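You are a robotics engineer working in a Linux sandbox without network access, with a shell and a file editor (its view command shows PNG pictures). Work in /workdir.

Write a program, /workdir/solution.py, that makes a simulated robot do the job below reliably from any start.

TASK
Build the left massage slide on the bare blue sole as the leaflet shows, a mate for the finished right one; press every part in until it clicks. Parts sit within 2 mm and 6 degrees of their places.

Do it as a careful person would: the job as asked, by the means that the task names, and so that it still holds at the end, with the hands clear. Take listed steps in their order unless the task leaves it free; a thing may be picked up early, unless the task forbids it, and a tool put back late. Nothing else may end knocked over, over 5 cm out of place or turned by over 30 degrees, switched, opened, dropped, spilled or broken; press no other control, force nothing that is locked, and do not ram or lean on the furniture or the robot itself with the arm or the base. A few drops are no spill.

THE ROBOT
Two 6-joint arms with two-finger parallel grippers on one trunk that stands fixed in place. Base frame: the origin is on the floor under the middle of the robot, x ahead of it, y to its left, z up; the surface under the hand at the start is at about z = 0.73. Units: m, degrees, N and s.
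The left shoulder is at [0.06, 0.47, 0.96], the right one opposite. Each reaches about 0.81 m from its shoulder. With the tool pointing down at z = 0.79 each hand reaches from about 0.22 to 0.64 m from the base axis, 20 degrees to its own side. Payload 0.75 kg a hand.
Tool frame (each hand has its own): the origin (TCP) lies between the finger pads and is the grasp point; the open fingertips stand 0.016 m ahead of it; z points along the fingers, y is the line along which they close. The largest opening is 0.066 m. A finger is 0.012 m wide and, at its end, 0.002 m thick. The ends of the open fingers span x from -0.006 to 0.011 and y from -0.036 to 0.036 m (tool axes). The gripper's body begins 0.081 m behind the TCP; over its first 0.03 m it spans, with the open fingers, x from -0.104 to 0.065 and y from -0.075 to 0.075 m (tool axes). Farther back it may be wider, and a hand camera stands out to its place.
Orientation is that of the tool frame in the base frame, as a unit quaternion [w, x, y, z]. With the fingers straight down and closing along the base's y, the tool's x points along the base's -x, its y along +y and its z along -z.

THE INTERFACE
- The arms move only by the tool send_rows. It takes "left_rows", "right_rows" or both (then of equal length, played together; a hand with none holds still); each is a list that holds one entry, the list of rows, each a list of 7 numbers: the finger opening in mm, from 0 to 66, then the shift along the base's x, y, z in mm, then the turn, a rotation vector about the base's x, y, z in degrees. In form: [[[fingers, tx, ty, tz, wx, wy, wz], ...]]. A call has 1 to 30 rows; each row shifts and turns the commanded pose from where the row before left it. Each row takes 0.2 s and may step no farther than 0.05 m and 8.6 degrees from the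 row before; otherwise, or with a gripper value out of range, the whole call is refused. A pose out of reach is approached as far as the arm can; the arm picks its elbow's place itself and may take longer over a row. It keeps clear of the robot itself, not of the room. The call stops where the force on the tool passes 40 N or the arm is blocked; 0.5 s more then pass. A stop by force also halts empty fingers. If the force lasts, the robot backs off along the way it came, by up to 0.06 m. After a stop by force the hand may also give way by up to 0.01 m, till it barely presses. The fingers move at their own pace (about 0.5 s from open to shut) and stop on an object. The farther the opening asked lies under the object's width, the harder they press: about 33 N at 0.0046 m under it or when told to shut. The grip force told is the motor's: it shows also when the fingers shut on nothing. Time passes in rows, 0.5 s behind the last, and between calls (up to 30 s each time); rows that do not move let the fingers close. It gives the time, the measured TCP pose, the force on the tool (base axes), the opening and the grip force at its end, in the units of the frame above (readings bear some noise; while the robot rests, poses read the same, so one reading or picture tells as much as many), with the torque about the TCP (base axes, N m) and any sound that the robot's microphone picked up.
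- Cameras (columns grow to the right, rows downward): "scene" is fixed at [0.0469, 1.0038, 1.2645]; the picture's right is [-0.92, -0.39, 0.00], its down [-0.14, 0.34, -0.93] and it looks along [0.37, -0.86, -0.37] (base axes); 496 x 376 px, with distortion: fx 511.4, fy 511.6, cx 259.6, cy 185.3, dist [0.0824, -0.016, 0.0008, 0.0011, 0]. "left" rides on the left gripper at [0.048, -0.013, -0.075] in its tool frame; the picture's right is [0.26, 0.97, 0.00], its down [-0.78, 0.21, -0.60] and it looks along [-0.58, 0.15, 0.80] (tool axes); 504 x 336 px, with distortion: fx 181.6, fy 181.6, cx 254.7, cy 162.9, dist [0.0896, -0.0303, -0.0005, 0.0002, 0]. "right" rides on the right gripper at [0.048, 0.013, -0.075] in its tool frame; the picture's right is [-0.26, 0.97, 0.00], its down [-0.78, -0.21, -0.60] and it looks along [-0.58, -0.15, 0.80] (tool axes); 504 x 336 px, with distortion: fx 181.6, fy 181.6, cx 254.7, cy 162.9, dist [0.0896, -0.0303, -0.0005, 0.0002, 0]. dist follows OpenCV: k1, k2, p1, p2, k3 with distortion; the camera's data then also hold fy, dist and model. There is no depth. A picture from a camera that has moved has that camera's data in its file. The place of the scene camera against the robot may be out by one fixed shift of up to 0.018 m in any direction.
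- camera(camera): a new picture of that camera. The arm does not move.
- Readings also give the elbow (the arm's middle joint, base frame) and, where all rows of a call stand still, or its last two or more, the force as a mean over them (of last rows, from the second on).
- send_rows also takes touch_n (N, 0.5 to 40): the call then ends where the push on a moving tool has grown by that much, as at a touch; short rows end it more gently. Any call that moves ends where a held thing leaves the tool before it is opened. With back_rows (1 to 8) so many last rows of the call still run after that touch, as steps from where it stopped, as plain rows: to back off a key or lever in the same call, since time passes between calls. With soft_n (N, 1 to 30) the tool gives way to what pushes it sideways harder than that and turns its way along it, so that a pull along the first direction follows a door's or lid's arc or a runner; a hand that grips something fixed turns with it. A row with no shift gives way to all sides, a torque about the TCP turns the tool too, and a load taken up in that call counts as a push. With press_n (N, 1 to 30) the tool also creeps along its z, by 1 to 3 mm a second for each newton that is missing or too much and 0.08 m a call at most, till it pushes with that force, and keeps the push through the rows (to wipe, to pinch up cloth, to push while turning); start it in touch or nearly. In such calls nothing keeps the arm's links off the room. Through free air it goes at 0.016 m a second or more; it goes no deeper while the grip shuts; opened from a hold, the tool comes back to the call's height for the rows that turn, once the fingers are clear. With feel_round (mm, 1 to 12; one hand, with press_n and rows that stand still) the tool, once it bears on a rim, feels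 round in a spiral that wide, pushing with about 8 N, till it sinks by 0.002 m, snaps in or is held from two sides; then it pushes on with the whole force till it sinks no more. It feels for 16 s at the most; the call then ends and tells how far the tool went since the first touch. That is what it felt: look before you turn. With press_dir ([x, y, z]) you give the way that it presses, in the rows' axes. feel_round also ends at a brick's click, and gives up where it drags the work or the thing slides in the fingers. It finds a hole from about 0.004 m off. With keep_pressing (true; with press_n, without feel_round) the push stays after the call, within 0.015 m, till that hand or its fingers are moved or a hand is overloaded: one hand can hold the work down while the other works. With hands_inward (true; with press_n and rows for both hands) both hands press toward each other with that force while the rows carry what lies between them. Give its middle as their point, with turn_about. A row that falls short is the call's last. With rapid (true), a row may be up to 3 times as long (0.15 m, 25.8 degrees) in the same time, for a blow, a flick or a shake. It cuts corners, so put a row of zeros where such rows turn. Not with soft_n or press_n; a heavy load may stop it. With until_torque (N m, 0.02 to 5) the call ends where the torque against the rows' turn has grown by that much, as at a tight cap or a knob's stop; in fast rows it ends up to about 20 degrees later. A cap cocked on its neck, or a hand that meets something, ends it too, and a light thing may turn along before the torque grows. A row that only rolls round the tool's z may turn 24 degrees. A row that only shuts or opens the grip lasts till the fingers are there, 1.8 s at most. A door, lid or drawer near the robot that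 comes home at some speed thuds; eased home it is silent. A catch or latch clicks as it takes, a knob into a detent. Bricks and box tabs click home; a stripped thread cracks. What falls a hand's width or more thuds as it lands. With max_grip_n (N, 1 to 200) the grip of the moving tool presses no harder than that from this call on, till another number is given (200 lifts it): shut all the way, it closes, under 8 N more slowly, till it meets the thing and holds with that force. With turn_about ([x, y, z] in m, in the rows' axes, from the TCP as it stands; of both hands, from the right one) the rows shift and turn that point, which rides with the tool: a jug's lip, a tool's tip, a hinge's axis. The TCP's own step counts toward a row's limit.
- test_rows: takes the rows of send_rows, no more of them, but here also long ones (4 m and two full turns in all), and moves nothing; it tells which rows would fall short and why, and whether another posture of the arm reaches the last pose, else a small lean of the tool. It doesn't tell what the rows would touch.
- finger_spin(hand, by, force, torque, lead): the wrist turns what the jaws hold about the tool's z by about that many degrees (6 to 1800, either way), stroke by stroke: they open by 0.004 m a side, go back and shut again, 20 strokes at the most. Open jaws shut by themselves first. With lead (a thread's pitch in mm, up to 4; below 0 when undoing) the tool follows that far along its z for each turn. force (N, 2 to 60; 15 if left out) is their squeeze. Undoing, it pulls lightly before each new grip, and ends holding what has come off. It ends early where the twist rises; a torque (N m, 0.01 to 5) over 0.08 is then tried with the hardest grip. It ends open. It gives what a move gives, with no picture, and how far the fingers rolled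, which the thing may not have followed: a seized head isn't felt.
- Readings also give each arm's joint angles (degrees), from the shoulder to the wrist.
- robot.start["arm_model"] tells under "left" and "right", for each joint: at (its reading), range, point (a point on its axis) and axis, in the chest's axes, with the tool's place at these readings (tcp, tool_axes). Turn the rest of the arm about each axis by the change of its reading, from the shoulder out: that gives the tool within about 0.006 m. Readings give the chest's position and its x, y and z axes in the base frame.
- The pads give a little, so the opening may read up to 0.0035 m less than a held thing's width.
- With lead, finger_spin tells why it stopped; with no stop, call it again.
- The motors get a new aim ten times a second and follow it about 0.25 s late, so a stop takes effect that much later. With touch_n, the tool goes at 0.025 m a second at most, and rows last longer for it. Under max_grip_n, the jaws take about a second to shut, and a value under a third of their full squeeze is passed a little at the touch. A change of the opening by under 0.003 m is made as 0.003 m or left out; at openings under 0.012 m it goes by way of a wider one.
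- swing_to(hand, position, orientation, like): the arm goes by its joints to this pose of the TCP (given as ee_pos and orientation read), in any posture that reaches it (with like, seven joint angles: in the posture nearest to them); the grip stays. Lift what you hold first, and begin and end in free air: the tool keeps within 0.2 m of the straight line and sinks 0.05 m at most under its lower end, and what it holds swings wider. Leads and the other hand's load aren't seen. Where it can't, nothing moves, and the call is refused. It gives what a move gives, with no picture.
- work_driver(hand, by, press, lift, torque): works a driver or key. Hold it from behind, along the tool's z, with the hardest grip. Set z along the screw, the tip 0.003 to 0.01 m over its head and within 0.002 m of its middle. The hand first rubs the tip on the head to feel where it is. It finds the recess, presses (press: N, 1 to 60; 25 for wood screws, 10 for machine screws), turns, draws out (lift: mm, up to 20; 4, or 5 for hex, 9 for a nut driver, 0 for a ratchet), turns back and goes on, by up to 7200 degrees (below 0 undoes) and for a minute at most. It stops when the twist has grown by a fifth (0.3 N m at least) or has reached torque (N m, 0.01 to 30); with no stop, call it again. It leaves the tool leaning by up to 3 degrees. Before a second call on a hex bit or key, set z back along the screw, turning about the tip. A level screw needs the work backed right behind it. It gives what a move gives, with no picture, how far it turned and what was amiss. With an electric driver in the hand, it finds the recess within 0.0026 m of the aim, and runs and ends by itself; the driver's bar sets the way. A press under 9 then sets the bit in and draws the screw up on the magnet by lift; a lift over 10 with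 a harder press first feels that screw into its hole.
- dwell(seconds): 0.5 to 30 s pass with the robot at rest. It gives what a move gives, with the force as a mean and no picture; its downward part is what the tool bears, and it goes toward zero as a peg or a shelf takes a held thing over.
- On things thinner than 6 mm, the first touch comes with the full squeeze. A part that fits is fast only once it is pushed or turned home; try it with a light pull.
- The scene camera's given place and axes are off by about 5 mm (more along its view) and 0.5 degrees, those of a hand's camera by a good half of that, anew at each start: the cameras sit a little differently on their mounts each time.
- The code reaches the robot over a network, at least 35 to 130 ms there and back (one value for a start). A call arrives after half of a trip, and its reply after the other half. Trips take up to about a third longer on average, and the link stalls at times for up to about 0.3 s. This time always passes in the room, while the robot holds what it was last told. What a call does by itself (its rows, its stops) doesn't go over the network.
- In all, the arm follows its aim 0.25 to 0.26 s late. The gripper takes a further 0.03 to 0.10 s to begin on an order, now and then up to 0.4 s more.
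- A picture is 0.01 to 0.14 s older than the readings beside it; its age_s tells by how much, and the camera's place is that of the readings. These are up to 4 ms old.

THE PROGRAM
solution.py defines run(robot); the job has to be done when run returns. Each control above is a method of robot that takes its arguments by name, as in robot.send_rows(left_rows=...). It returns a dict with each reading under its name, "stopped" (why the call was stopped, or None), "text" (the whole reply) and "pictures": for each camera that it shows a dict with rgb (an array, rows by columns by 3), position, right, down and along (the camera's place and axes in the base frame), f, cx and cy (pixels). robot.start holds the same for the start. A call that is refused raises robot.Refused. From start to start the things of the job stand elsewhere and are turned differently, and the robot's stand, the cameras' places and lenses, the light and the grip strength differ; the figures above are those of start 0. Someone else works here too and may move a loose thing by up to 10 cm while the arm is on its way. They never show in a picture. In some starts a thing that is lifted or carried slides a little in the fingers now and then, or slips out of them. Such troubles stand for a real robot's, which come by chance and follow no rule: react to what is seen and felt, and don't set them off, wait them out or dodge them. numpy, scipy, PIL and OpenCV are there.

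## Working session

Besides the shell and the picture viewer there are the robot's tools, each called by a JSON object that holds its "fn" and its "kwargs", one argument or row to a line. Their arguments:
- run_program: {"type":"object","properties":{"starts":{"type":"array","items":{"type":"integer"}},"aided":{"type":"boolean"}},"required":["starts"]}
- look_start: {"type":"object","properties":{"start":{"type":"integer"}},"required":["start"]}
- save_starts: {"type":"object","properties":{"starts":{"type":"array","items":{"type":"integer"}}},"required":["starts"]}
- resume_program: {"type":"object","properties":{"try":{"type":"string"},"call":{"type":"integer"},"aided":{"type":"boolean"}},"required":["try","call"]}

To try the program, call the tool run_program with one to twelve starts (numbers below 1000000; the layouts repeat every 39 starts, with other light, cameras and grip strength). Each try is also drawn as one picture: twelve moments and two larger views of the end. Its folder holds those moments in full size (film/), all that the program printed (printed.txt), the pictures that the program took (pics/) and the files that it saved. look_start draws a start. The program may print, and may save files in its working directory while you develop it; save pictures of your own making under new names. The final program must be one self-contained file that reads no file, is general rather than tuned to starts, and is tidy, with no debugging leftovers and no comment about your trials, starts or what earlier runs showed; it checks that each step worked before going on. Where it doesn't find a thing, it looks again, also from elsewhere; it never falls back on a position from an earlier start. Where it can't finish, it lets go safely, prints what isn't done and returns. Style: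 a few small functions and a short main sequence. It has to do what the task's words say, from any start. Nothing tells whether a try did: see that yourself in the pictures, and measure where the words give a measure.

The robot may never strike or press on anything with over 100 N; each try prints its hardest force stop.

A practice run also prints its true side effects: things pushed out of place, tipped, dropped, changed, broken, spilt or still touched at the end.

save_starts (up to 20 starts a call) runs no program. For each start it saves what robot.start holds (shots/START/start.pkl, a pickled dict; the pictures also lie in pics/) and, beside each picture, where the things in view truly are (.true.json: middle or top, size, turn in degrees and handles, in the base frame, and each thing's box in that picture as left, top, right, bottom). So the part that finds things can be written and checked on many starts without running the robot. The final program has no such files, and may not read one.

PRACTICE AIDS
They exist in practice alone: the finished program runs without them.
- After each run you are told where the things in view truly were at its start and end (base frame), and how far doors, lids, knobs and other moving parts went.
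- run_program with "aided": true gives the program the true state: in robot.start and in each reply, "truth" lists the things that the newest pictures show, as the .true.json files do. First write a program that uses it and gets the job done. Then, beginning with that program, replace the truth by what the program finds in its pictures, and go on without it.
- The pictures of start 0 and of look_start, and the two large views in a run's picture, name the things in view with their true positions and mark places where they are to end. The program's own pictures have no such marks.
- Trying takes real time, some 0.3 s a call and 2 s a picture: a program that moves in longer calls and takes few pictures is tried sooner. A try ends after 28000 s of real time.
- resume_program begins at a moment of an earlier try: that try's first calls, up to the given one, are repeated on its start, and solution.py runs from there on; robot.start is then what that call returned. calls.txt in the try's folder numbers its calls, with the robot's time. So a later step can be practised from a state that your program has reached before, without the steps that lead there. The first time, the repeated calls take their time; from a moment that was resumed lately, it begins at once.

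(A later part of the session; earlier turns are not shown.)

```bash
cd /workdir && ls -la && cat vis.py
```

```text
total 88
drwxr-xr-x  7 agent agent 4096 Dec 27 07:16 .
drwxr-xr-x 22 root  root  4096 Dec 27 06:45 ..
-rw-r--r--  1 agent agent 2565 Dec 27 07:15 ba.py
-rw-r--r--  1 agent agent 2890 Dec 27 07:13 dev.py
-rw-r--r--  1 agent agent 1330 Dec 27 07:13 fing.py
-rw-r--r--  1 agent agent 2218 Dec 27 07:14 fing2.py
-rw-r--r--  1 agent agent  899 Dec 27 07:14 models0.py
-rw-r--r--  1 agent agent  831 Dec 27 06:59 mont.py
drwxr-xr-x  2 agent agent 4096 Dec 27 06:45 pics
drwxr-xr-x  5 agent agent 4096 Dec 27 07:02 runs
drwxr-xr-x 41 agent agent 4096 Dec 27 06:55 shots
-rw-r--r--  1 agent agent 2670 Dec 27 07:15 sole1.pkl
-rw-r--r--  1 agent agent 1920 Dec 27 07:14 sole1.py
-rw-r--r--  1 agent agent 2812 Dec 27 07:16 sole2.pkl
-rw-r--r--  1 agent agent 1030 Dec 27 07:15 sole2.py
-rw-r--r--  1 agent agent 2898 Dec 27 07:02 solution.py
drwxr-xr-x  3 agent agent 4096 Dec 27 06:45 start0
drwxr-xr-x  2 agent agent 4096 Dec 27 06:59 v
-rw-r--r--  1 agent agent 8360 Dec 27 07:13 vis.py
-rw-r--r--  1 agent agent  222 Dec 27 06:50 zoom.py
import numpy as np, cv2
from scipy.spatial.transform import Rotation

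# ---------------------------------------------------------------- poses (4x4, mm and degrees)
def pose(p=(0, 0, 0), turn=(0, 0, 0)):
    T = np.eye(4)
    T[:3, :3] = cv2.Rodrigues(np.radians(np.array(turn, float)))[0]
    T[:3, 3] = p
    return T
def flat(x, y, z, yaw=0):
    return pose((x, y, z), (0, 0, yaw))
def turn_of(T):
    return Rotation.from_matrix(T[:3, :3]).as_rotvec(degrees=True)
def yaw_of(T):
    return np.degrees(np.arctan2(T[1, 0], T[0, 0]))
def carry(T, points):
    return np.asarray(points, float) @ T[:3, :3].T + T[:3, 3]
inv = np.linalg.inv

def ring(r, x=0, y=0, n=32):
    a = np.linspace(0, 2 * np.pi, n, endpoint=False)
    return np.c_[x + r * np.cos(a), y + r * np.sin(a)]
def prism(outline, z0, z1):
    return np.vstack([np.c_[outline, np.full(len(outline), z)] for z in (z0, z1)])

COLOURS = dict(table=(120, 134, 116), wood=(163, 120, 72), red=(190, 52, 50), yellow=(192, 157, 39),
               green=(43, 125, 50), orange=(197, 110, 39), purple=(115, 58, 154), pink=(206, 110, 154),
               blue=(48, 73, 127), white=(192, 188, 182), grey=(134, 136, 148), dark=(32, 32, 30))

def tint(rgb):
    log = np.log(np.asarray(rgb, np.float32) + 8)
    return np.stack([log[..., 0] - log[..., 1], log[..., 2] - log[..., 1], 0.25 * log.max(-1)], -1)

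class View:
    def __init__(self, picture):
        self.lens = picture
        rgb = picture['rgb'].astype(np.float32)
        t = tint(rgb)
        table = (abs(t[..., 0] + 0.13) < 0.11) & (abs(t[..., 1] + 0.14) < 0.12) & (rgb[..., 1] > 75)
        if table.sum() > 2000:
            rgb *= COLOURS['table'] / np.median(rgb[table], axis=0)
        self.rgb = rgb
        far = ((tint(cv2.GaussianBlur(rgb, (0, 0), 0.5))[:, :, None] - tint(list(COLOURS.values()))) ** 2).sum(-1) ** 0.5
        like = np.exp((far.min(-1, keepdims=True) - far) / 0.02)
        like /= like.sum(-1, keepdims=True)
        self.share = {name: np.ascontiguousarray(like[..., i]) for i, name in enumerate(COLOURS)}
    def pixels(self, X):
        c = self.lens
        k1, k2, p1, p2, k3 = c['dist']
        x, y = np.clip(X[..., :2] / np.maximum(X[..., 2:], 1), -1.6, 1.6).T
        r = x * x + y * y
        s = np.minimum(r, 3)
        g = 1 + s * (k1 + s * (k2 + s * k3))
        return np.stack([c['f'] * (x * g + 2 * p1 * x * y + p2 * (r + 2 * x * x)) + c['cx'],
                         c['fy'] * (y * g + p1 * (r + 2 * y * y) + 2 * p2 * x * y) + c['cy']]).T

def sample(image, uv, outside=0):
    uv = uv.astype(np.float32)
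    return cv2.remap(image, uv[..., 0], uv[..., 1], cv2.INTER_LINEAR, borderValue=outside)

def along(loop, step):
    """Evenly spaced points on a closed polygon, and a point a little farther on for each."""
    loop = np.vstack([loop, loop[:1]])
    s = np.r_[0, np.cumsum(np.linalg.norm(np.diff(loop, axis=0), axis=1))]
    at = np.arange(step / 2, s[-1], step)
    return [np.c_[tuple(np.interp(at + d, s, c) for c in loop.T)] for d in (0, 0.02)]

def rim(view, T, piece):
    uv = view.pixels(carry(T, piece)).astype(np.float32)
    return piece[cv2.convexHull(uv, returnPoints=False)[:, 0]]

def paint(view, image, T, loop, value):
    uv = view.pixels(carry(T, along(loop, 1.0)[0]))
    cv2.fillPoly(image, [np.round(uv * 16).astype(np.int32)], value, shift=4)

def find_edges(view, uv, normal, colour, hole, reach):
    t = np.arange(-reach - 2.5, reach + 2.6, 0.5)
    line = uv[:, None] + normal[:, None] * t[:, None]
    rgb, share = sample(view.rgb, line), sample(view.share[colour], line)
    if hole:
        bright = rgb[..., 2] * share
        share = share * np.clip((rgb[..., 2] / (np.percentile(bright, 80, axis=1)[:, None] + 1) - 0.55) / 0.3, 0, 1)
    drop = (share[:, 1:-9] + share[:, 2:-8] + share[:, 3:-7] - share[:, 7:-3] - share[:, 8:-2] - share[:, 9:-1]) / 3
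    contrast = np.linalg.norm(rgb[:, 4:-6] - rgb[:, 6:-4], axis=2) / (rgb[:, 5:-5].max(2) + 20)
    best = np.argmax(np.where(drop > 0.4, drop * contrast, 0) * np.exp(-(t[5:-5] / reach) ** 2), axis=1)
    rows = np.arange(len(uv))
    near = rgb[rows[:, None], best[:, None] + np.arange(1, 10)]
    step = near[:, :2].mean(1) - near[:, -2:].mean(1)
    if hole:
        step = np.array([[-1.0, 0, 1]]).repeat(len(uv), 0)
    level = np.einsum('nkc,nc->nk', near, step)
    slope = np.maximum(-np.diff(level, axis=1), 0) ** 2 + 1e-9
    offset = t[best + 5] + slope @ np.arange(-1.75, 1.8, 0.5) / slope.sum(1)
    return offset, drop[rows, best] > 0.4

class Solid:
    """A one-coloured body: convex pieces, or a flat slab (outline, bottom z) with its top at z = 0; and hole rims."""
    def __init__(self, colour, pieces=(), holes=(), slab=None):
        self.colour, self.pieces, self.holes, self.slab = colour, pieces, holes, slab
    def loops(self, view, T):
        if self.slab is None:
            return [rim(view, T, piece) for piece in self.pieces]
        outline, bottom = self.slab
        edge, eye = np.roll(outline, -1, 0) - outline, inv(T)[:2, 3] - outline
        return [np.c_[outline, np.where(edge[:, 1] * eye[:, 0] > edge[:, 0] * eye[:, 1], bottom, 0)]]

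def contour(view, T, model, covers):
    """Visible outline points of a model: (name, is hole, points in the model's frame, outward picture normals)."""
    names = list(model)
    names[1:] = sorted(names[1:], key=lambda n: -np.linalg.norm((T @ model[n][1])[:3, 3]))
    label, found = np.zeros(view.rgb.shape[:2], np.uint8), []
    for number, name in enumerate(names, 1):
        solid, place = model[name]
        for hole, loops in enumerate((solid.loops(view, T @ place), solid.holes)):
            for loop in loops:
                paint(view, label, T @ place, loop, 0 if hole else number)
                found.append((name, hole, number, carry(place, loop)))
    hidden = np.zeros_like(label)
    for place, solid in covers:
        for loop in solid.loops(view, place):
            paint(view, hidden, place, loop, 1)
    hidden[[0, -1]] = hidden[:, [0, -1]] = 1
    label[cv2.dilate(hidden, np.ones((7, 7), np.uint8)) > 0] = 255
    for name, hole, number, loop in found:
        points, ahead = along(loop, 1.0 if np.ptp(loop) < 120 or hole else 2.5)
        X = carry(T, points)
        uv = view.pixels(X)
        d = view.pixels(carry(T, ahead)) - uv
        normal = d[:, ::-1] * (1, -1) / (np.linalg.norm(d, axis=1, keepdims=True) + 1e-9)
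        normal *= np.sign(np.sum(normal * (uv - uv.mean(0)))) * (-1 if hole else 1)
        inner, outer = (cv2.remap(label, *(uv + k * normal).astype(np.float32).T[:, :, None], cv2.INTER_NEAREST, borderValue=255)[:, 0] for k in (-1.5, 1.8))
        keep = (inner == number) & (outer < number) & (X[:, 2] > 25) & (np.linalg.norm(d, axis=1) > 0.004)
        if keep.any():
            yield name, hole, points[keep], normal[keep]

def measure(view, T, model, covers, reach):
    rows = []
    for name, hole, points, normal in contour(view, T, model, covers):
        uv = view.pixels(carry(T, points))
        offset, seen = find_edges(view, uv, normal, model[name][0].colour, hole, reach)
        rows.append((np.full(len(uv), name), points, normal, (uv * normal).sum(1) + offset, seen, np.full(len(uv), hole)))
    return [np.concatenate(c) for c in zip(*rows)]

def fit(view, T, model, covers=(), free=(20, 20, 20, 5, 5, 5), reaches=(10, 6, 3, 2), dbg=None):
    guess, d = T, np.zeros(6)
    for reach in reaches:
        m = measure(view, T, model, covers, reach)
        if not m: return T, {}
        names, points, normal, target, seen, hole = m
        miss = lambda d: target - (view.pixels(carry(guess @ pose(d[:3], d[3:]), points)) * normal).sum(1)
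        for scale in (reach / 2, reach / 3, reach / 4, reach / 5):
            r = miss(d)
            J = np.array([(r - miss(d + e)) / 0.01 for e in np.eye(6) * 0.01]).T
            w = seen / (1 + (r / scale) ** 2) / scale ** 2 / 6
            prior = 1 / np.square(free)
            d = d + np.linalg.solve((J.T * w) @ J + np.diag(prior), (J.T * w) @ r - prior * d)
        T = guess @ pose(d[:3], d[3:])
    good = seen & (abs(miss(d)) < 1)
    if dbg is not None: dbg.update(names=names, points=points, normal=normal, r=miss(d), seen=seen, T=T, hole=hole, cov=np.linalg.inv((J.T * w) @ J + np.diag(prior)))
    return T, {n: (good[names == n].sum(), (names == n).sum()) for n in np.unique(names)}
```

```bash
cd /workdir && cat models0.py ba.py dev.py mont.py fing2.py sole2.py solution.py
```

```text
from vis import *
from scipy.interpolate import CubicSpline
def mount(h):
    s=1 if h=='right' else -1
    T=np.eye(4);T[:3,:3]=Rotation.from_euler('ZYX',[90+s*14.83,0,-36.62],degrees=True).as_matrix();T[:3,3]=[48,s*12.85,-74.5];return T
FINGER=np.array([[7.8,0,16],[7.8,2.3,16],[-1.8,0,16],[-1.8,2.3,16],[15.8,0,-22],[15.8,18,-22],[-23,0,-45],[-23,24,-45]])
KNUCKLE=np.array([[x,y,z] for x,z in((15.8,-22),(27,-38),(33,-50),(33,-68),(-28,-68),(-23,-45)) for y in(0,27)])
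def fingers(g): return Solid('dark',[(p+[0,g/2,0])*[1,s,1] for p in(FINGER,KNUCKLE) for s in(1,-1)])
def smooth(P,n=120):
    P=np.vstack([P,P[:1]]);s=np.r_[0,np.cumsum(np.linalg.norm(np.diff(P,axis=0),axis=1))]
    return CubicSpline(s,P,bc_type='periodic')(np.linspace(0,s[-1],n,endpoint=False))
def rect(x,y,a,b): return np.array([[x-a,y-b],[x+a,y-b],[x+a,y+b],[x-a,y+b]])
def lid(P,z=0): return np.c_[P,np.full(len(P),z)]
from dev import *
from models0 import *
from scipy.spatial import cKDTree
np.set_printoptions(precision=2,suppress=True,linewidth=170)
def dense(v,T,model,names):
    """all rim points per part with normals"""
    out={}
    for name in names:
        solid,place=model[name];U=[];N=[];Hh=[]
        for hole,loops in enumerate((solid.loops(v,T@place),solid.holes)):
            for loop in loops:
                p,a=along(loop,0.5);uv=v.pixels(carry(T@place,p));d=v.pixels(carry(T@place,a))-uv
                n=d[:,::-1]*(1,-1)/(np.linalg.norm(d,axis=1,keepdims=True)+1e-12)
                n*=np.sign(np.sum(n*(uv-uv.mean(0))))*(-1 if hole else 1)
                U.append(uv);N.append(n)
        out[name]=(np.vstack(U),np.vstack(N))
    return out
def bundle(V,Ts,covs,build,x,sig,extra=None,rounds=(5,3,2,2),free=(20,20,20,5,5,5)):
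    x=np.array(x,float);x0=x.copy();Ts=list(Ts);sig=np.array(sig,float)
    for reach in rounds:
        obs=[]
        for v,T,c in zip(V,Ts,covs):
            names,points,normal,target,seen,hole=measure(v,T,build(x),c,reach)
            uv=v.pixels(carry(T,points));e=uv+normal*(target-(uv*normal).sum(1))[:,None]
            obs.append({n:(e[seen&(names==n)],normal[seen&(names==n)]) for n in np.unique(names[seen])})
        def res(i,T,model):
            D=dense(V[i],T,model,obs[i]);r=[]
            for n,(e,nn) in obs[i].items():
                U,N=D[n];k=cKDTree(np.c_[U,N*4]).query(np.c_[e,nn*4])[1];r.append(((e-U[k])*N[k]).sum(1))
            return np.concatenate(r)
        for it in range(2):
            m=build(x);R=[res(i,T,m) for i,T in enumerate(Ts)];ofs=np.r_[0,np.cumsum([len(r) for r in R])]
            r=np.concatenate(R);J=np.zeros((len(r),len(x)+6*len(V)))
            for j in range(len(x)):
                if sig[j]<1e-3: continue
                y=x.copy();y[j]+=.1;mm=build(y);J[:,j]=(r-np.concatenate([res(i,T,mm) for i,T in enumerate(Ts)]))/.1
            for i,T in enumerate(Ts):
                for j in range(6):
                    d=np.zeros(6);d[j]=.05;J[ofs[i]:ofs[i+1],len(x)+6*i+j]=(R[i]-res(i,T@pose(d[:3],d[3:]),m))/.05
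            J=np.clip(J,-8,8)
            w=1/(1+(r/(reach/5))**2)/(reach/5)**2/4
            pr=np.r_[1/np.maximum(sig,1e-3)**2,np.tile(1/np.square(free),len(V))]
            d=np.linalg.solve((J.T*w)@J+np.diag(pr),(J.T*w)@r-pr*np.r_[x-x0,np.zeros(6*len(V))])
            x=x+d[:len(x)];Ts=[T@pose(e[:3],e[3:]) for T,e in zip(Ts,d[len(x):].reshape(-1,6))]
        print(reach,'median',np.median(abs(r)),'inl',np.mean(abs(r)<.7),flush=True)
    return x,Ts
import numpy as np,cv2,pickle,json
from scipy.spatial.transform import Rotation as Rot
def start(s): return pickle.load(open(f'/workdir/shots/{s}/start.pkl','rb'))
def truth(s):
    th={}
    for cam in ['scene','left','right']:
        for t in json.load(open(f'/workdir/shots/{s}/pics/000_{cam}.true.json'))['things']:
            th[(t['name'],tuple(t['centre']))]=t
    return list(th.values())
def KD(p): return np.array([[p['f'],0,p['cx']],[0,p['fy'],p['cy']],[0,0,1]]),np.array(p['dist'],float)
def camR(p): return np.array([p['right'],p['down'],p['along']]).T
def proj(p,X):
    K,D=KD(p); Xc=(np.asarray(X,float).reshape(-1,3)-p['position'])@camR(p)
    x=Xc[:,0]/Xc[:,2];y=Xc[:,1]/Xc[:,2];r=x*x+y*y;g=1+D[0]*r+D[1]*r*r
    return np.c_[K[0,0]*(x*g+2*D[2]*x*y+D[3]*(r+2*x*x))+K[0,2],K[1,1]*(y*g+D[2]*(r+2*y*y)+2*D[3]*x*y)+K[1,2]]
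def topdown(p,z,x0,x1,y0,y1,res):
    xs=np.arange(x1,x0,-res);ys=np.arange(y1,y0,-res)
    X,Y=np.meshgrid(xs,ys,indexing='ij')
    uv=proj(p,np.c_[X.ravel(),Y.ravel(),np.full(X.size,z)]).reshape(*X.shape,2).astype(np.float32)
    return cv2.remap(np.ascontiguousarray(p['rgb'][...,::-1]),uv[...,0],uv[...,1],cv2.INTER_CUBIC)
def quatR(q): return Rot.from_quat([q[1],q[2],q[3],q[0]]).as_matrix()
J6=[0,1,3,4,5,6]
class Kin:
    def __init__(s,m):
        s.at=np.array(m['at'])[J6];s.pt=np.array(m['point'])[J6]+[0,0,0.96];s.ax=np.array(m['axis'])[J6]
        s.ax/=np.linalg.norm(s.ax,axis=1)[:,None]
        s.p=np.array(m['tcp'])+[0,0,0.96];s.R=Rot.from_matrix(np.array(m['tool_axes']).T).as_matrix()
    def fk(s,q):
        R=np.eye(3);t=np.zeros(3);A=[];P=[]
        for a,p,d in zip(s.ax,s.pt,np.radians(q-s.at)):
            A.append(R@a);P.append(R@p+t)
            r=Rot.from_rotvec(a*d).as_matrix();t=R@(p-r@p)+t;R=R@r
        p=R@s.p+t;A=np.array(A)
        return p,R@s.R,np.vstack([np.cross(A,p-np.array(P)).T,A.T])
    def ik(s,p,R,q):
        q=np.array(q,float)
        for i in range(20):
            pp,RR,J=s.fk(q)
            e=np.r_[p-pp,Rot.from_matrix(R@RR.T).as_rotvec()]
            q+=np.degrees(np.linalg.solve(J.T@J+1e-6*np.eye(6),J.T@e))
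        return q
def draw(view,dbgs,s=3,crop=None,gamma=0.8):
    from vis import carry
    im=(255*np.clip(view.rgb[...,::-1]/255,0,1)**gamma).astype(np.uint8)
    im=cv2.resize(im,None,fx=s,fy=s,interpolation=cv2.INTER_CUBIC)
    for d in dbgs:
        if not d: continue
        uv=view.pixels(carry(d['T'],d['points']))
        for u,ok,r in zip(uv,d['seen'],d['r']):
            c=(0,255,0) if ok and abs(r)<1 else (0,255,255) if ok else (0,0,255)
            x,y=np.round((u+.5)*s-.5).astype(int)
            if 0<=y<im.shape[0] and 0<=x<im.shape[1]: im[y:y+1+(s>2),x:x+1+(s>2)]=c
    if crop: im=im[crop[1]*s:crop[3]*s,crop[0]*s:crop[2]*s]
    return im
def camT(p):
    T=np.eye(4);T[:3,:3]=Rot.from_matrix(camR(p)).as_matrix();T[:3,3]=np.array(p['position'])*1000;return T
import sys,cv2,numpy as np,os
def mont(files,cols,s,out='v/m.png',crop=None,rot=False):
    ims=[]
    for f in files:
        im=cv2.imread(f) if isinstance(f,str) else f
        if crop: im=im[crop[1]:crop[3],crop[0]:crop[2]]
        if rot: im=im[::-1,::-1].copy()
        im=cv2.resize(im,None,fx=s,fy=s,interpolation=cv2.INTER_CUBIC)
        if isinstance(f,str): cv2.putText(im,os.path.basename(f),(3,14),0,0.5,(0,255,255),1)
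        ims.append(im)
    H=max(i.shape[0] for i in ims);W=max(i.shape[1] for i in ims)
    ims=[cv2.copyMakeBorder(i,0,H-i.shape[0],0,W-i.shape[1],0) for i in ims]
    while len(ims)%cols: ims.append(ims[0]*0)
    cv2.imwrite(out,np.vstack([np.hstack(ims[r:r+cols]) for r in range(0,len(ims),cols)]))
if __name__=='__main__':
    mont(sys.argv[4:],int(sys.argv[1]),float(sys.argv[2]),sys.argv[3])
from fing import *
from scipy.sparse import lil_matrix
import os
Lines=np.array([[[9,1.8,17],[20,11,-22]],[[9,0,17],[-2,0,17]],[[-2,0,17],[-24,5,-42]]],float)
D=np.zeros((len(groups),6))
ts=np.linspace(0.12,0.88,10)
def pts(Lines,g,sg):
    X=(Lines[:,0,None]*(1-ts[:,None])+Lines[:,1,None]*ts[:,None]+[0,g/2,0])*[1,sg,1]
    return X
for it,reach in enumerate((14,14,10,8,5,3,2)):
    obs=[]
    for gi,(h,vs) in enumerate(groups):
        T=inv(mount(h)@pose(D[gi,:3],D[gi,3:]))
        for v,g in vs:
            for sg in(1,-1):
                if g<40 and sg==(1 if h=='right' else -1): continue
                X=pts(Lines,g,sg);uv=v.pixels(carry(T,X.reshape(-1,3))).reshape(3,-1,2)
                c=v.pixels(carry(T,[[3,sg*(g/2+3),0]]))[0]
                d=uv[:,-1]-uv[:,0];n=d[:,::-1]*(1,-1)/np.linalg.norm(d,axis=1)[:,None]
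                n*=np.sign(((uv[:,0]-c)*n).sum(1))[:,None];n=np.repeat(n,len(ts),0);uv=uv.reshape(-1,2)
                o,seen=find_edges(v,uv,n,'dark',0,reach)
                obs.append((gi,h,v,g,sg,n,(uv*n).sum(1)+o,seen))
    def unpack(x):
        Ln=Lines.copy();Ln[0,:,:2]=x[:4].reshape(2,2);Ln[2,:,:2]=x[4:8].reshape(2,2);Ln[1,:,1:]=x[8:12].reshape(2,2)
        return Ln,x[12:].reshape(-1,6)
    def res(x):
        Ln,D=unpack(x);out=[];Ts=[inv(mount(g[0])@pose(d[:3],d[3:])) for g,d in zip(groups,D)]
        for gi,h,v,g,sg,n,tg,seen in obs:
            r=seen*(tg-(v.pixels(carry(Ts[gi],pts(Ln,g,sg).reshape(-1,3)))*n).sum(1))
            s=reach/5;out.append(np.sign(r)*np.sqrt(np.log1p((r/s)**2)))
        out.append((D/[2,2,2,.6,.6,.6]).ravel())
        return np.concatenate(out)
    x0=np.r_[Lines[0,:,:2].ravel(),Lines[2,:,:2].ravel(),Lines[1,:,1:].ravel(),D.ravel()]
    S=lil_matrix((len(obs)*30+D.size,len(x0)))
    for k,o in enumerate(obs): S[k*30:k*30+30,:12]=1;S[k*30:k*30+30,12+6*o[0]:18+6*o[0]]=1
    for k in range(D.size): S[len(obs)*30+k,12+k]=1
    r=least_squares(res,x0,jac_sparsity=S,max_nfev=25,x_scale='jac')
    Lines,D=unpack(r.x);print(reach,r.cost,np.mean([o[-1].mean() for o in obs]),np.median(abs(r.fun[:-D.size]))*reach/5,Lines.reshape(3,6))
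print(D[[0,1,2,3,25,26,27,28]]);print(D[:25].mean(0),D[:25].std(0),D[25:].mean(0),D[25:].std(0))
from ba import *
Ts,H,SL,HE,O=pickle.load(open('sole1.pkl','rb'))
L=pickle.load(open('runs/005_start0/log.pkl','rb'));L0=pickle.load(open('runs/004_start0/log.pkl','rb'))
pics=[r['pictures']['right'] for r in L0[:3]]+[r['pictures']['right'] for r in L if r['tag']=='sole'][:8]
V=[View(p) for p in pics]
M=mount('right')@pose([-1.07,1.28,4.11],[-.18,-.11,-.1])
cov=[(inv(M),fingers(66))]
t=np.roll(O,-1,0)-np.roll(O,1,0);N=t[:,::-1]*(1,-1)/np.linalg.norm(t,axis=1)[:,None]
def un(x): return x[:26].reshape(-1,2),x[26:34].reshape(-1,2),x[34:36],O+N*x[41:,None],*x[36:41]
def build(x):
    H,SL,HE,O,r,a,b,R,z=un(x)
    return {'sole':(Solid('blue',holes=[lid(ring(r,*h)) for h in H]+[lid(rect(*s,a,b)) for s in SL]+[lid(ring(R,*HE,n=64))],slab=(smooth(O),z)),np.eye(4))}
x=np.r_[H.ravel(),SL.ravel(),HE,4.3,3,13,24,-10,np.zeros(len(O))]
x,Ts=bundle(V,Ts,[cov]*len(V),build,x,np.full(len(x),2.))
pickle.dump((Ts,un(x)),open('sole2.pkl','wb'))
for a in un(x): print(a)
S=smooth(un(x)[3],500);print(S.min(0),S.max(0),np.ptp(S,axis=0))
import numpy as np, time, pickle, os
from scipy.spatial.transform import Rotation as Rot
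DOWN=np.diag([-1.,1,-1])
def pose(r,h):
    q=r[h+'_orientation']
    return np.array(r[h+'_ee_pos']), Rot.from_quat([q[1],q[2],q[3],q[0]]).as_matrix()
def ori(yaw,tilt):
    return Rot.from_euler('z',yaw,degrees=True).as_matrix()@Rot.from_euler('y',-tilt,degrees=True).as_matrix()@DOWN
def run(robot):
    print(os.getcwd(), os.path.exists('/workdir/dev.py'))
    last=robot.start
    cmd={h:pose(last,h) for h in ('left','right')}
    log=[]
    def move(h,p,R,g=66,**kw):
        p0,R0=cmd[h]
        d=(np.array(p)-p0)*1000; w=Rot.from_matrix(R@R0.T).as_rotvec(degrees=True)
        n=int(max(1,np.ceil(np.linalg.norm(d)/30),np.ceil(np.linalg.norm(w)/7)))
        r=robot.send_rows(**{h+'_rows':[[[g,*(d/n),*(w/n)]]*n+[[g,0,0,0,0,0,0]]]},**kw)
        cmd[h]=(np.array(p,float),R)
        pp,RR=pose(r,h)
        print('move',h,p,'err',np.round((pp-p)*1000,1),np.round(Rot.from_matrix(RR@R.T).as_rotvec(degrees=True),1),r['stopped'],r[h+'_finger_gap'],r[h+'_contact_force'])
        return r
    def pic(h,tag):
        r=robot.camera(camera=h); r['tag']=tag; r['cmd']=cmd[h]; r['hand']=h; log.append(r); return r
    def look(h,p,yaw,tilt,tag,g=66):
        move(h,p,ori(yaw,tilt),g); pic(h,tag)
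    move('left',[0.3,0.35,0.9],ori(0,0))
    move('right',[0.3,-0.3,0.9],ori(0,0))
    for g in (66,55,45,35,25,17,10,0,10,25,45):
        look('left',[0.3,0.35,0.9],0,0,'finger',g); look('right',[0.3,-0.3,0.9],0,0,'finger',g)
    for p,yaw,tilt in [([.47,-.11,.86],0,0),([.48,-.11,.82],0,0),([.49,-.07,.80],0,10),([.48,-.16,.79],0,0),([.45,-.08,.80],60,15),([.46,-.02,.82],80,25),([.42,-.16,.81],-60,0),([.42,-.2,.83],-80,0),([.52,-.10,.86],10,20)]:
        look('right',p,yaw,tilt,'sole')
    move('right',[.5,-.2,.9],ori(0,0))
    for p,yaw,tilt in [([.42,-.356,.85],11,0),([.42,-.356,.80],11,0),([.45,-.356,.80],11,30),([.42,-.356,.81],60,20),([.42,-.33,.80],100,40),([.42,-.356,.86],11,0),([.558,-.387,.87],2,0),([.558,-.387,.82],2,0),([.58,-.387,.82],2,30),([.558,-.387,.83],-50,20),([.55,-.40,.83],-85,35),([.558,-.387,.88],2,10),([.657,-.356,.84],10,25),([.657,-.356,.79],10,25)]:
        look('right',p,yaw,tilt,'strap')
    move('right',[.5,-.35,.95],ori(0,0))
    for p,yaw,tilt in [([.58,.21,.88],-7,15),([.58,.21,.82],-7,15),([.55,.15,.79],-20,15),([.56,.26,.79],0,10),([.65,.14,.80],-7,35),([.655,.13,.775],-7,35),([.68,.24,.78],-7,30),([.63,.22,.775],-20,25),([.58,.14,.77],-25,20),([.52,.135,.77],-10,0),([.55,.2,.80],-70,25),([.58,.24,.80],50,10)]:
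        look('left',p,yaw,tilt,'board')
    # friction steps
    P=np.array([.55,.21,.80]);R=ori(-20,20)
    move('left',P,R)
    for ax in (2,0,1):
        for k in (3,6,9,12,15,18,21,24,21,18,15,12,9,6,3,0):
            d=np.zeros(3);d[ax]=k/1000
            move('left',P+d,R); pic('left','step')
    pickle.dump(log,open('log.pkl','wb'))
```

View /workdir/start0/pics/000_scene.png

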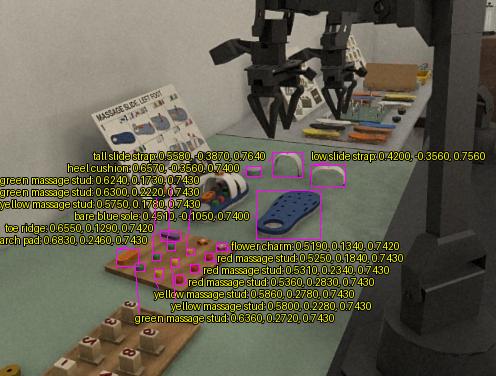

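```bash
cd /workdir && ls runs/004_start0/pics runs/005_start0/pics | tr '\n' ' ' && python mont.py 2 2 v/m.png start0/pics/000_left.png start0/pics/000_right.png runs/004_start0/pics/010_right.png runs/004_start0/pics/012_right.png
```

```text
runs/004_start0/pics: 000_left.json 000_left.png 000_right.json 000_right.png 000_scene.json 000_scene.png 002_right.json 002_right.png 004_right.json 004_right.png 006_right.json 006_right.png 010_right.json 010_right.png 012_right.json 012_right.png 015_right.json 015_right.png 017_right.json 017_right.png 019_left.json 019_left.png 022_left.json 022_left.png 024_left.json 024_left.png 025_scene.json 025_scene.png  runs/005_start0/pics: 000_left.json 000_left.png 000_right.json 000_right.png 000_scene.json 000_scene.png 005_left.json 005_left.png 007_right.json 007_right.png 009_left.json 009_left.png 011_right.json 011_right.png 014_left.json 014_left.png 016_right.json 016_right.png 018_left.json 018_left.png 020_right.json 020_right.png 023_left.json 023_left.png 025_right.json 025_right.png 027_left.json 027_left.png 029_right.json 029_right.png 032_left.json 032_left.png 034_right.json 034_right.png 036_left.json 036_left.png 038_right.json 038_right.png 041_left.json 041_left.png 043_right.json 043_right.png 045_left.json 045_left.png 047_right.json 047_right.png 050_left.json 050_left.png 052_right.json 052_right.png 054_right.json 054_right.png 057_right.json 057_right.png 059_right.json 059_right.png 061_right.json 061_right.png 064_right.json 064_right.png 066_right.json 066_right.png 069_right.json 069_right.png 071_right.json 071_right.png 074_right.json 074_right.png 077_right.json 077_right.png 080_right.json 080_right.png 082_right.json 082_right.png 084_right.json 084_right.png 086_right.json 086_right.png 089_right.json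 089_right.png 091_right.json 091_right.png 093_right.json 093_right.png 096_right.json 096_right.png 098_right.json 098_right.png 100_right.json 100_right.png 103_right.json 103_right.png 105_right.json 105_right.png 107_right.json 107_right.png 111_left.json 111_left.png 113_left.json 113_left.png 116_left.json 116_left.png 118_left.json 118_left.png 120_left.json 120_left.png 123_left.json 123_left.png 125_left.json 125_left.png 127_left.json 127_left.png 129_left.json 129_left.png 132_left.json 132_left.png 134_left.json 134_left.png 137_left.json 137_left.png 140_left.json 140_left.png 142_left.json 142_left.png 145_left.json 145_left.png 147_left.json 147_left.png 149_left.json 149_left.png 151_left.json 151_left.png 153_left.json 153_left.png 155_left.json 155_left.png 158_left.json 158_left.png 160_left.json 160_left.png 162_left.json 162_left.png 164_left.json 164_left.png 166_left.json 166_left.png 168_left.json 168_left.png 171_left.json 171_left.png 173_left.json 173_left.png 175_left.json 175_left.png 177_left.json 177_left.png 179_left.json 179_left.png 181_left.json 181_left.png 183_left.json 183_left.png 186_left.json 186_left.png 188_left.json 188_left.png 190_left.json 190_left.png 192_left.json 192_left.png 194_left.json 194_left.png 196_left.json 196_left.png 198_left.json 198_left.png 201_left.json 201_left.png 203_left.json 203_left.png 205_left.json 205_left.png 207_left.json 207_left.png 209_left.json 209_left.png 211_left.json 211_left.png 213_left.json 213_left.png 216_left.json 216_left.png 218_left.json 218_left.png 220_left.json 220_left.png 222_left.json 222_left.png 224_left.json 224_left.png 226_left.json 226_left.png 228_left.json 228_left.png 230_left.json 230_left.png 233_left.json 233_left.png 235_left.json 235_left.png 237_left.json 237_left.png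 239_left.json 239_left.png 241_left.json 241_left.png 
```

View /workdir/v/m.png

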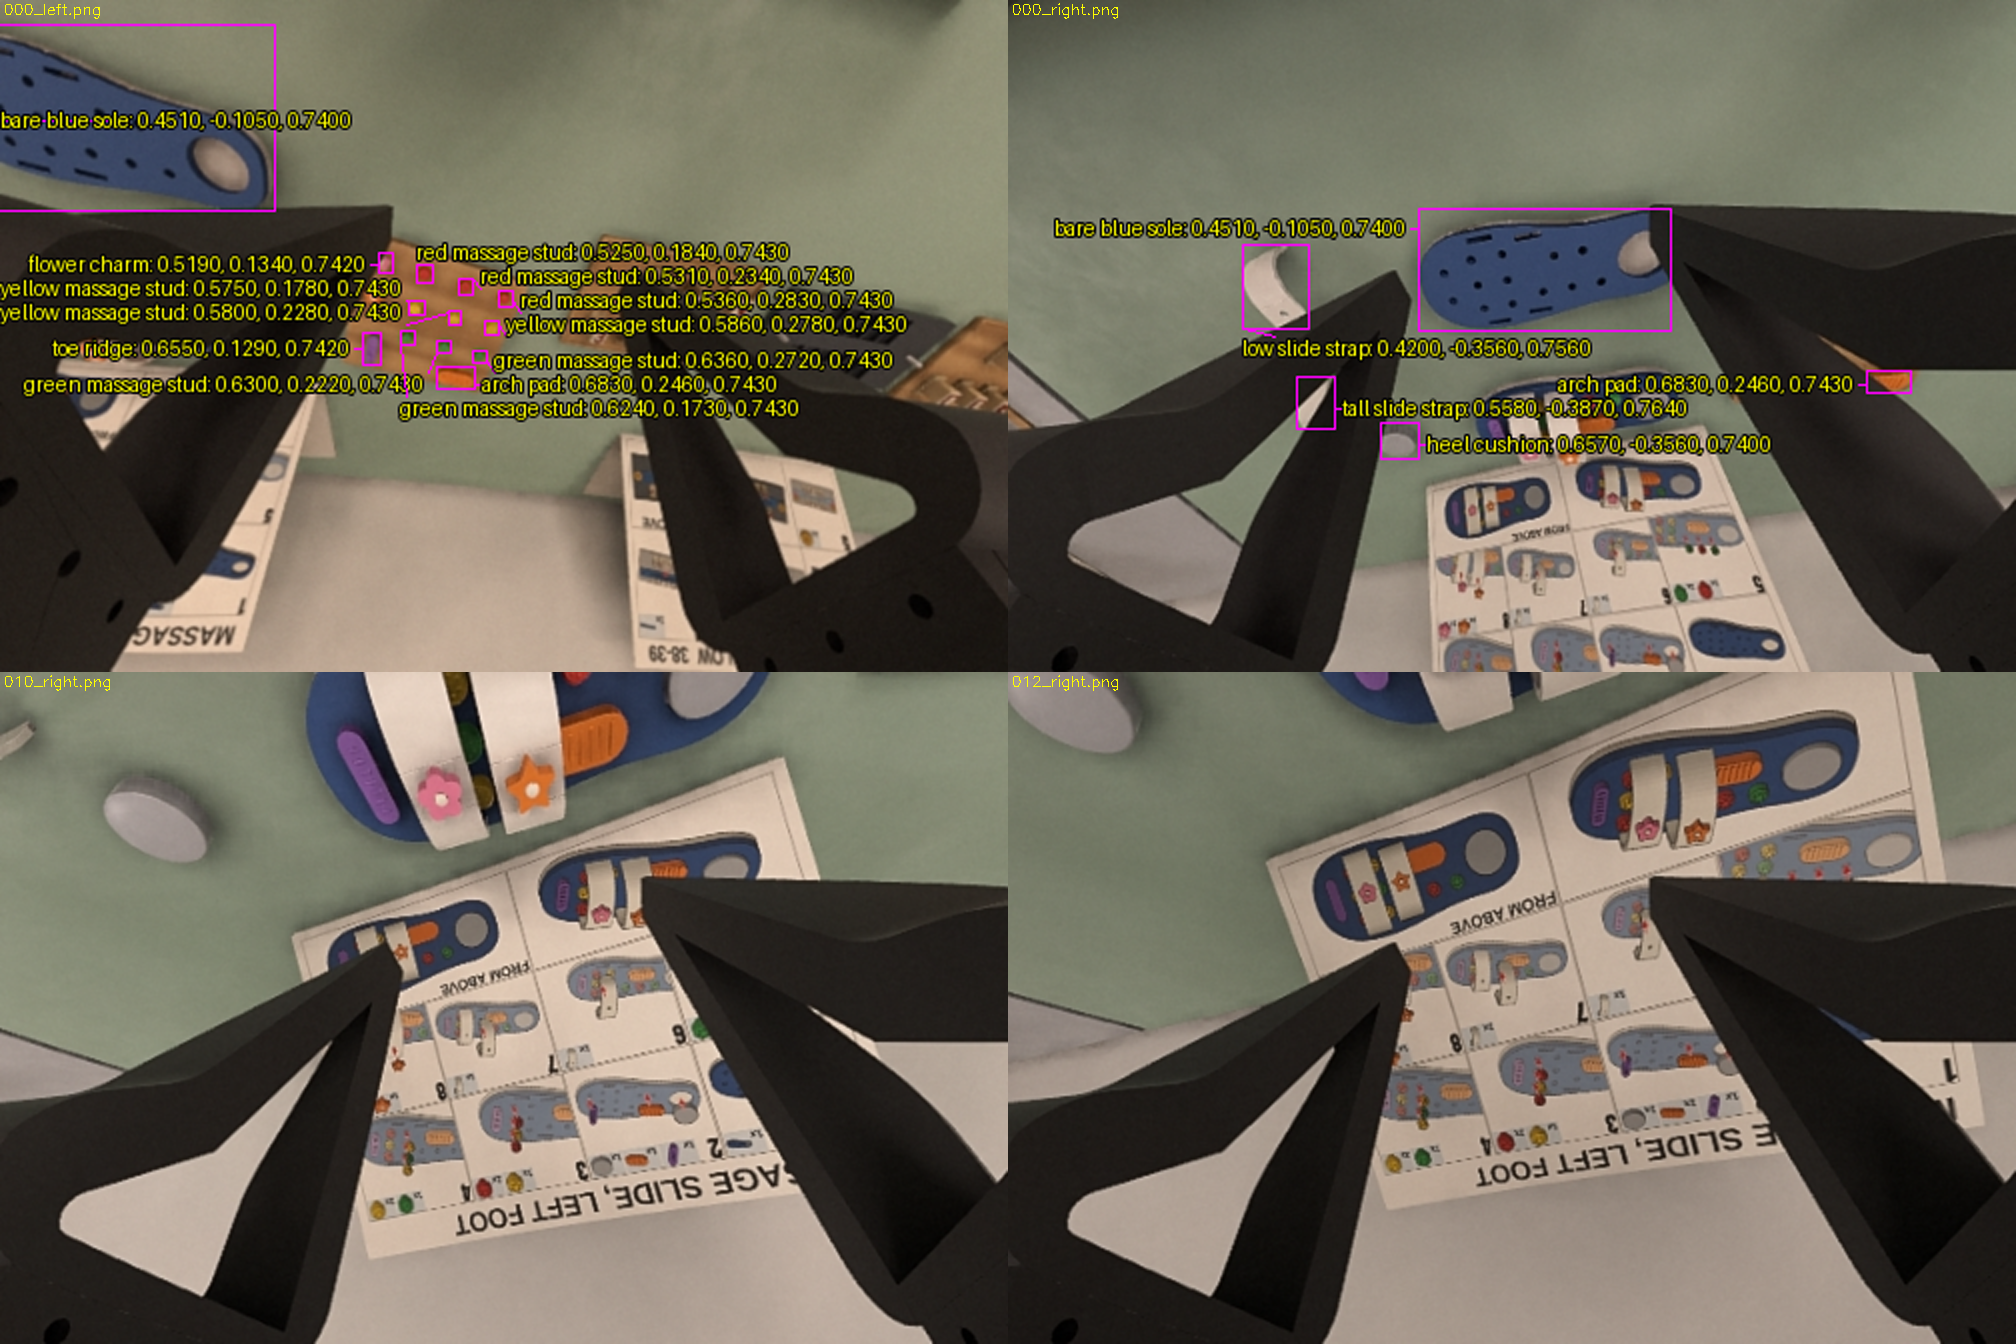

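```bash
cd /workdir && python -c "
import cv2,numpy as np
im=cv2.imread('runs/004_start0/pics/012_right.png')
a=cv2.resize(im[60:140,145:265],None,fx=10,fy=10,interpolation=cv2.INTER_LANCZOS4)
im=cv2.imread('runs/004_start0/pics/010_right.png')
b=cv2.resize(im[10:90,185:305],None,fx=10,fy=10,interpolation=cv2.INTER_LANCZOS4)
cv2.imwrite('v/a.png',np.vstack([a,b]))
"; python mont.py 3 1.3 v/m.png runs/005_start0/pics/{111,113,116,118,120,123,125,127,129}_left.png;  python mont.py 3 1.3 v/n.png runs/005_start0/pics/{074,077,080,082,084,089,091,105,107}_right.png
```

```text
(no output)
```

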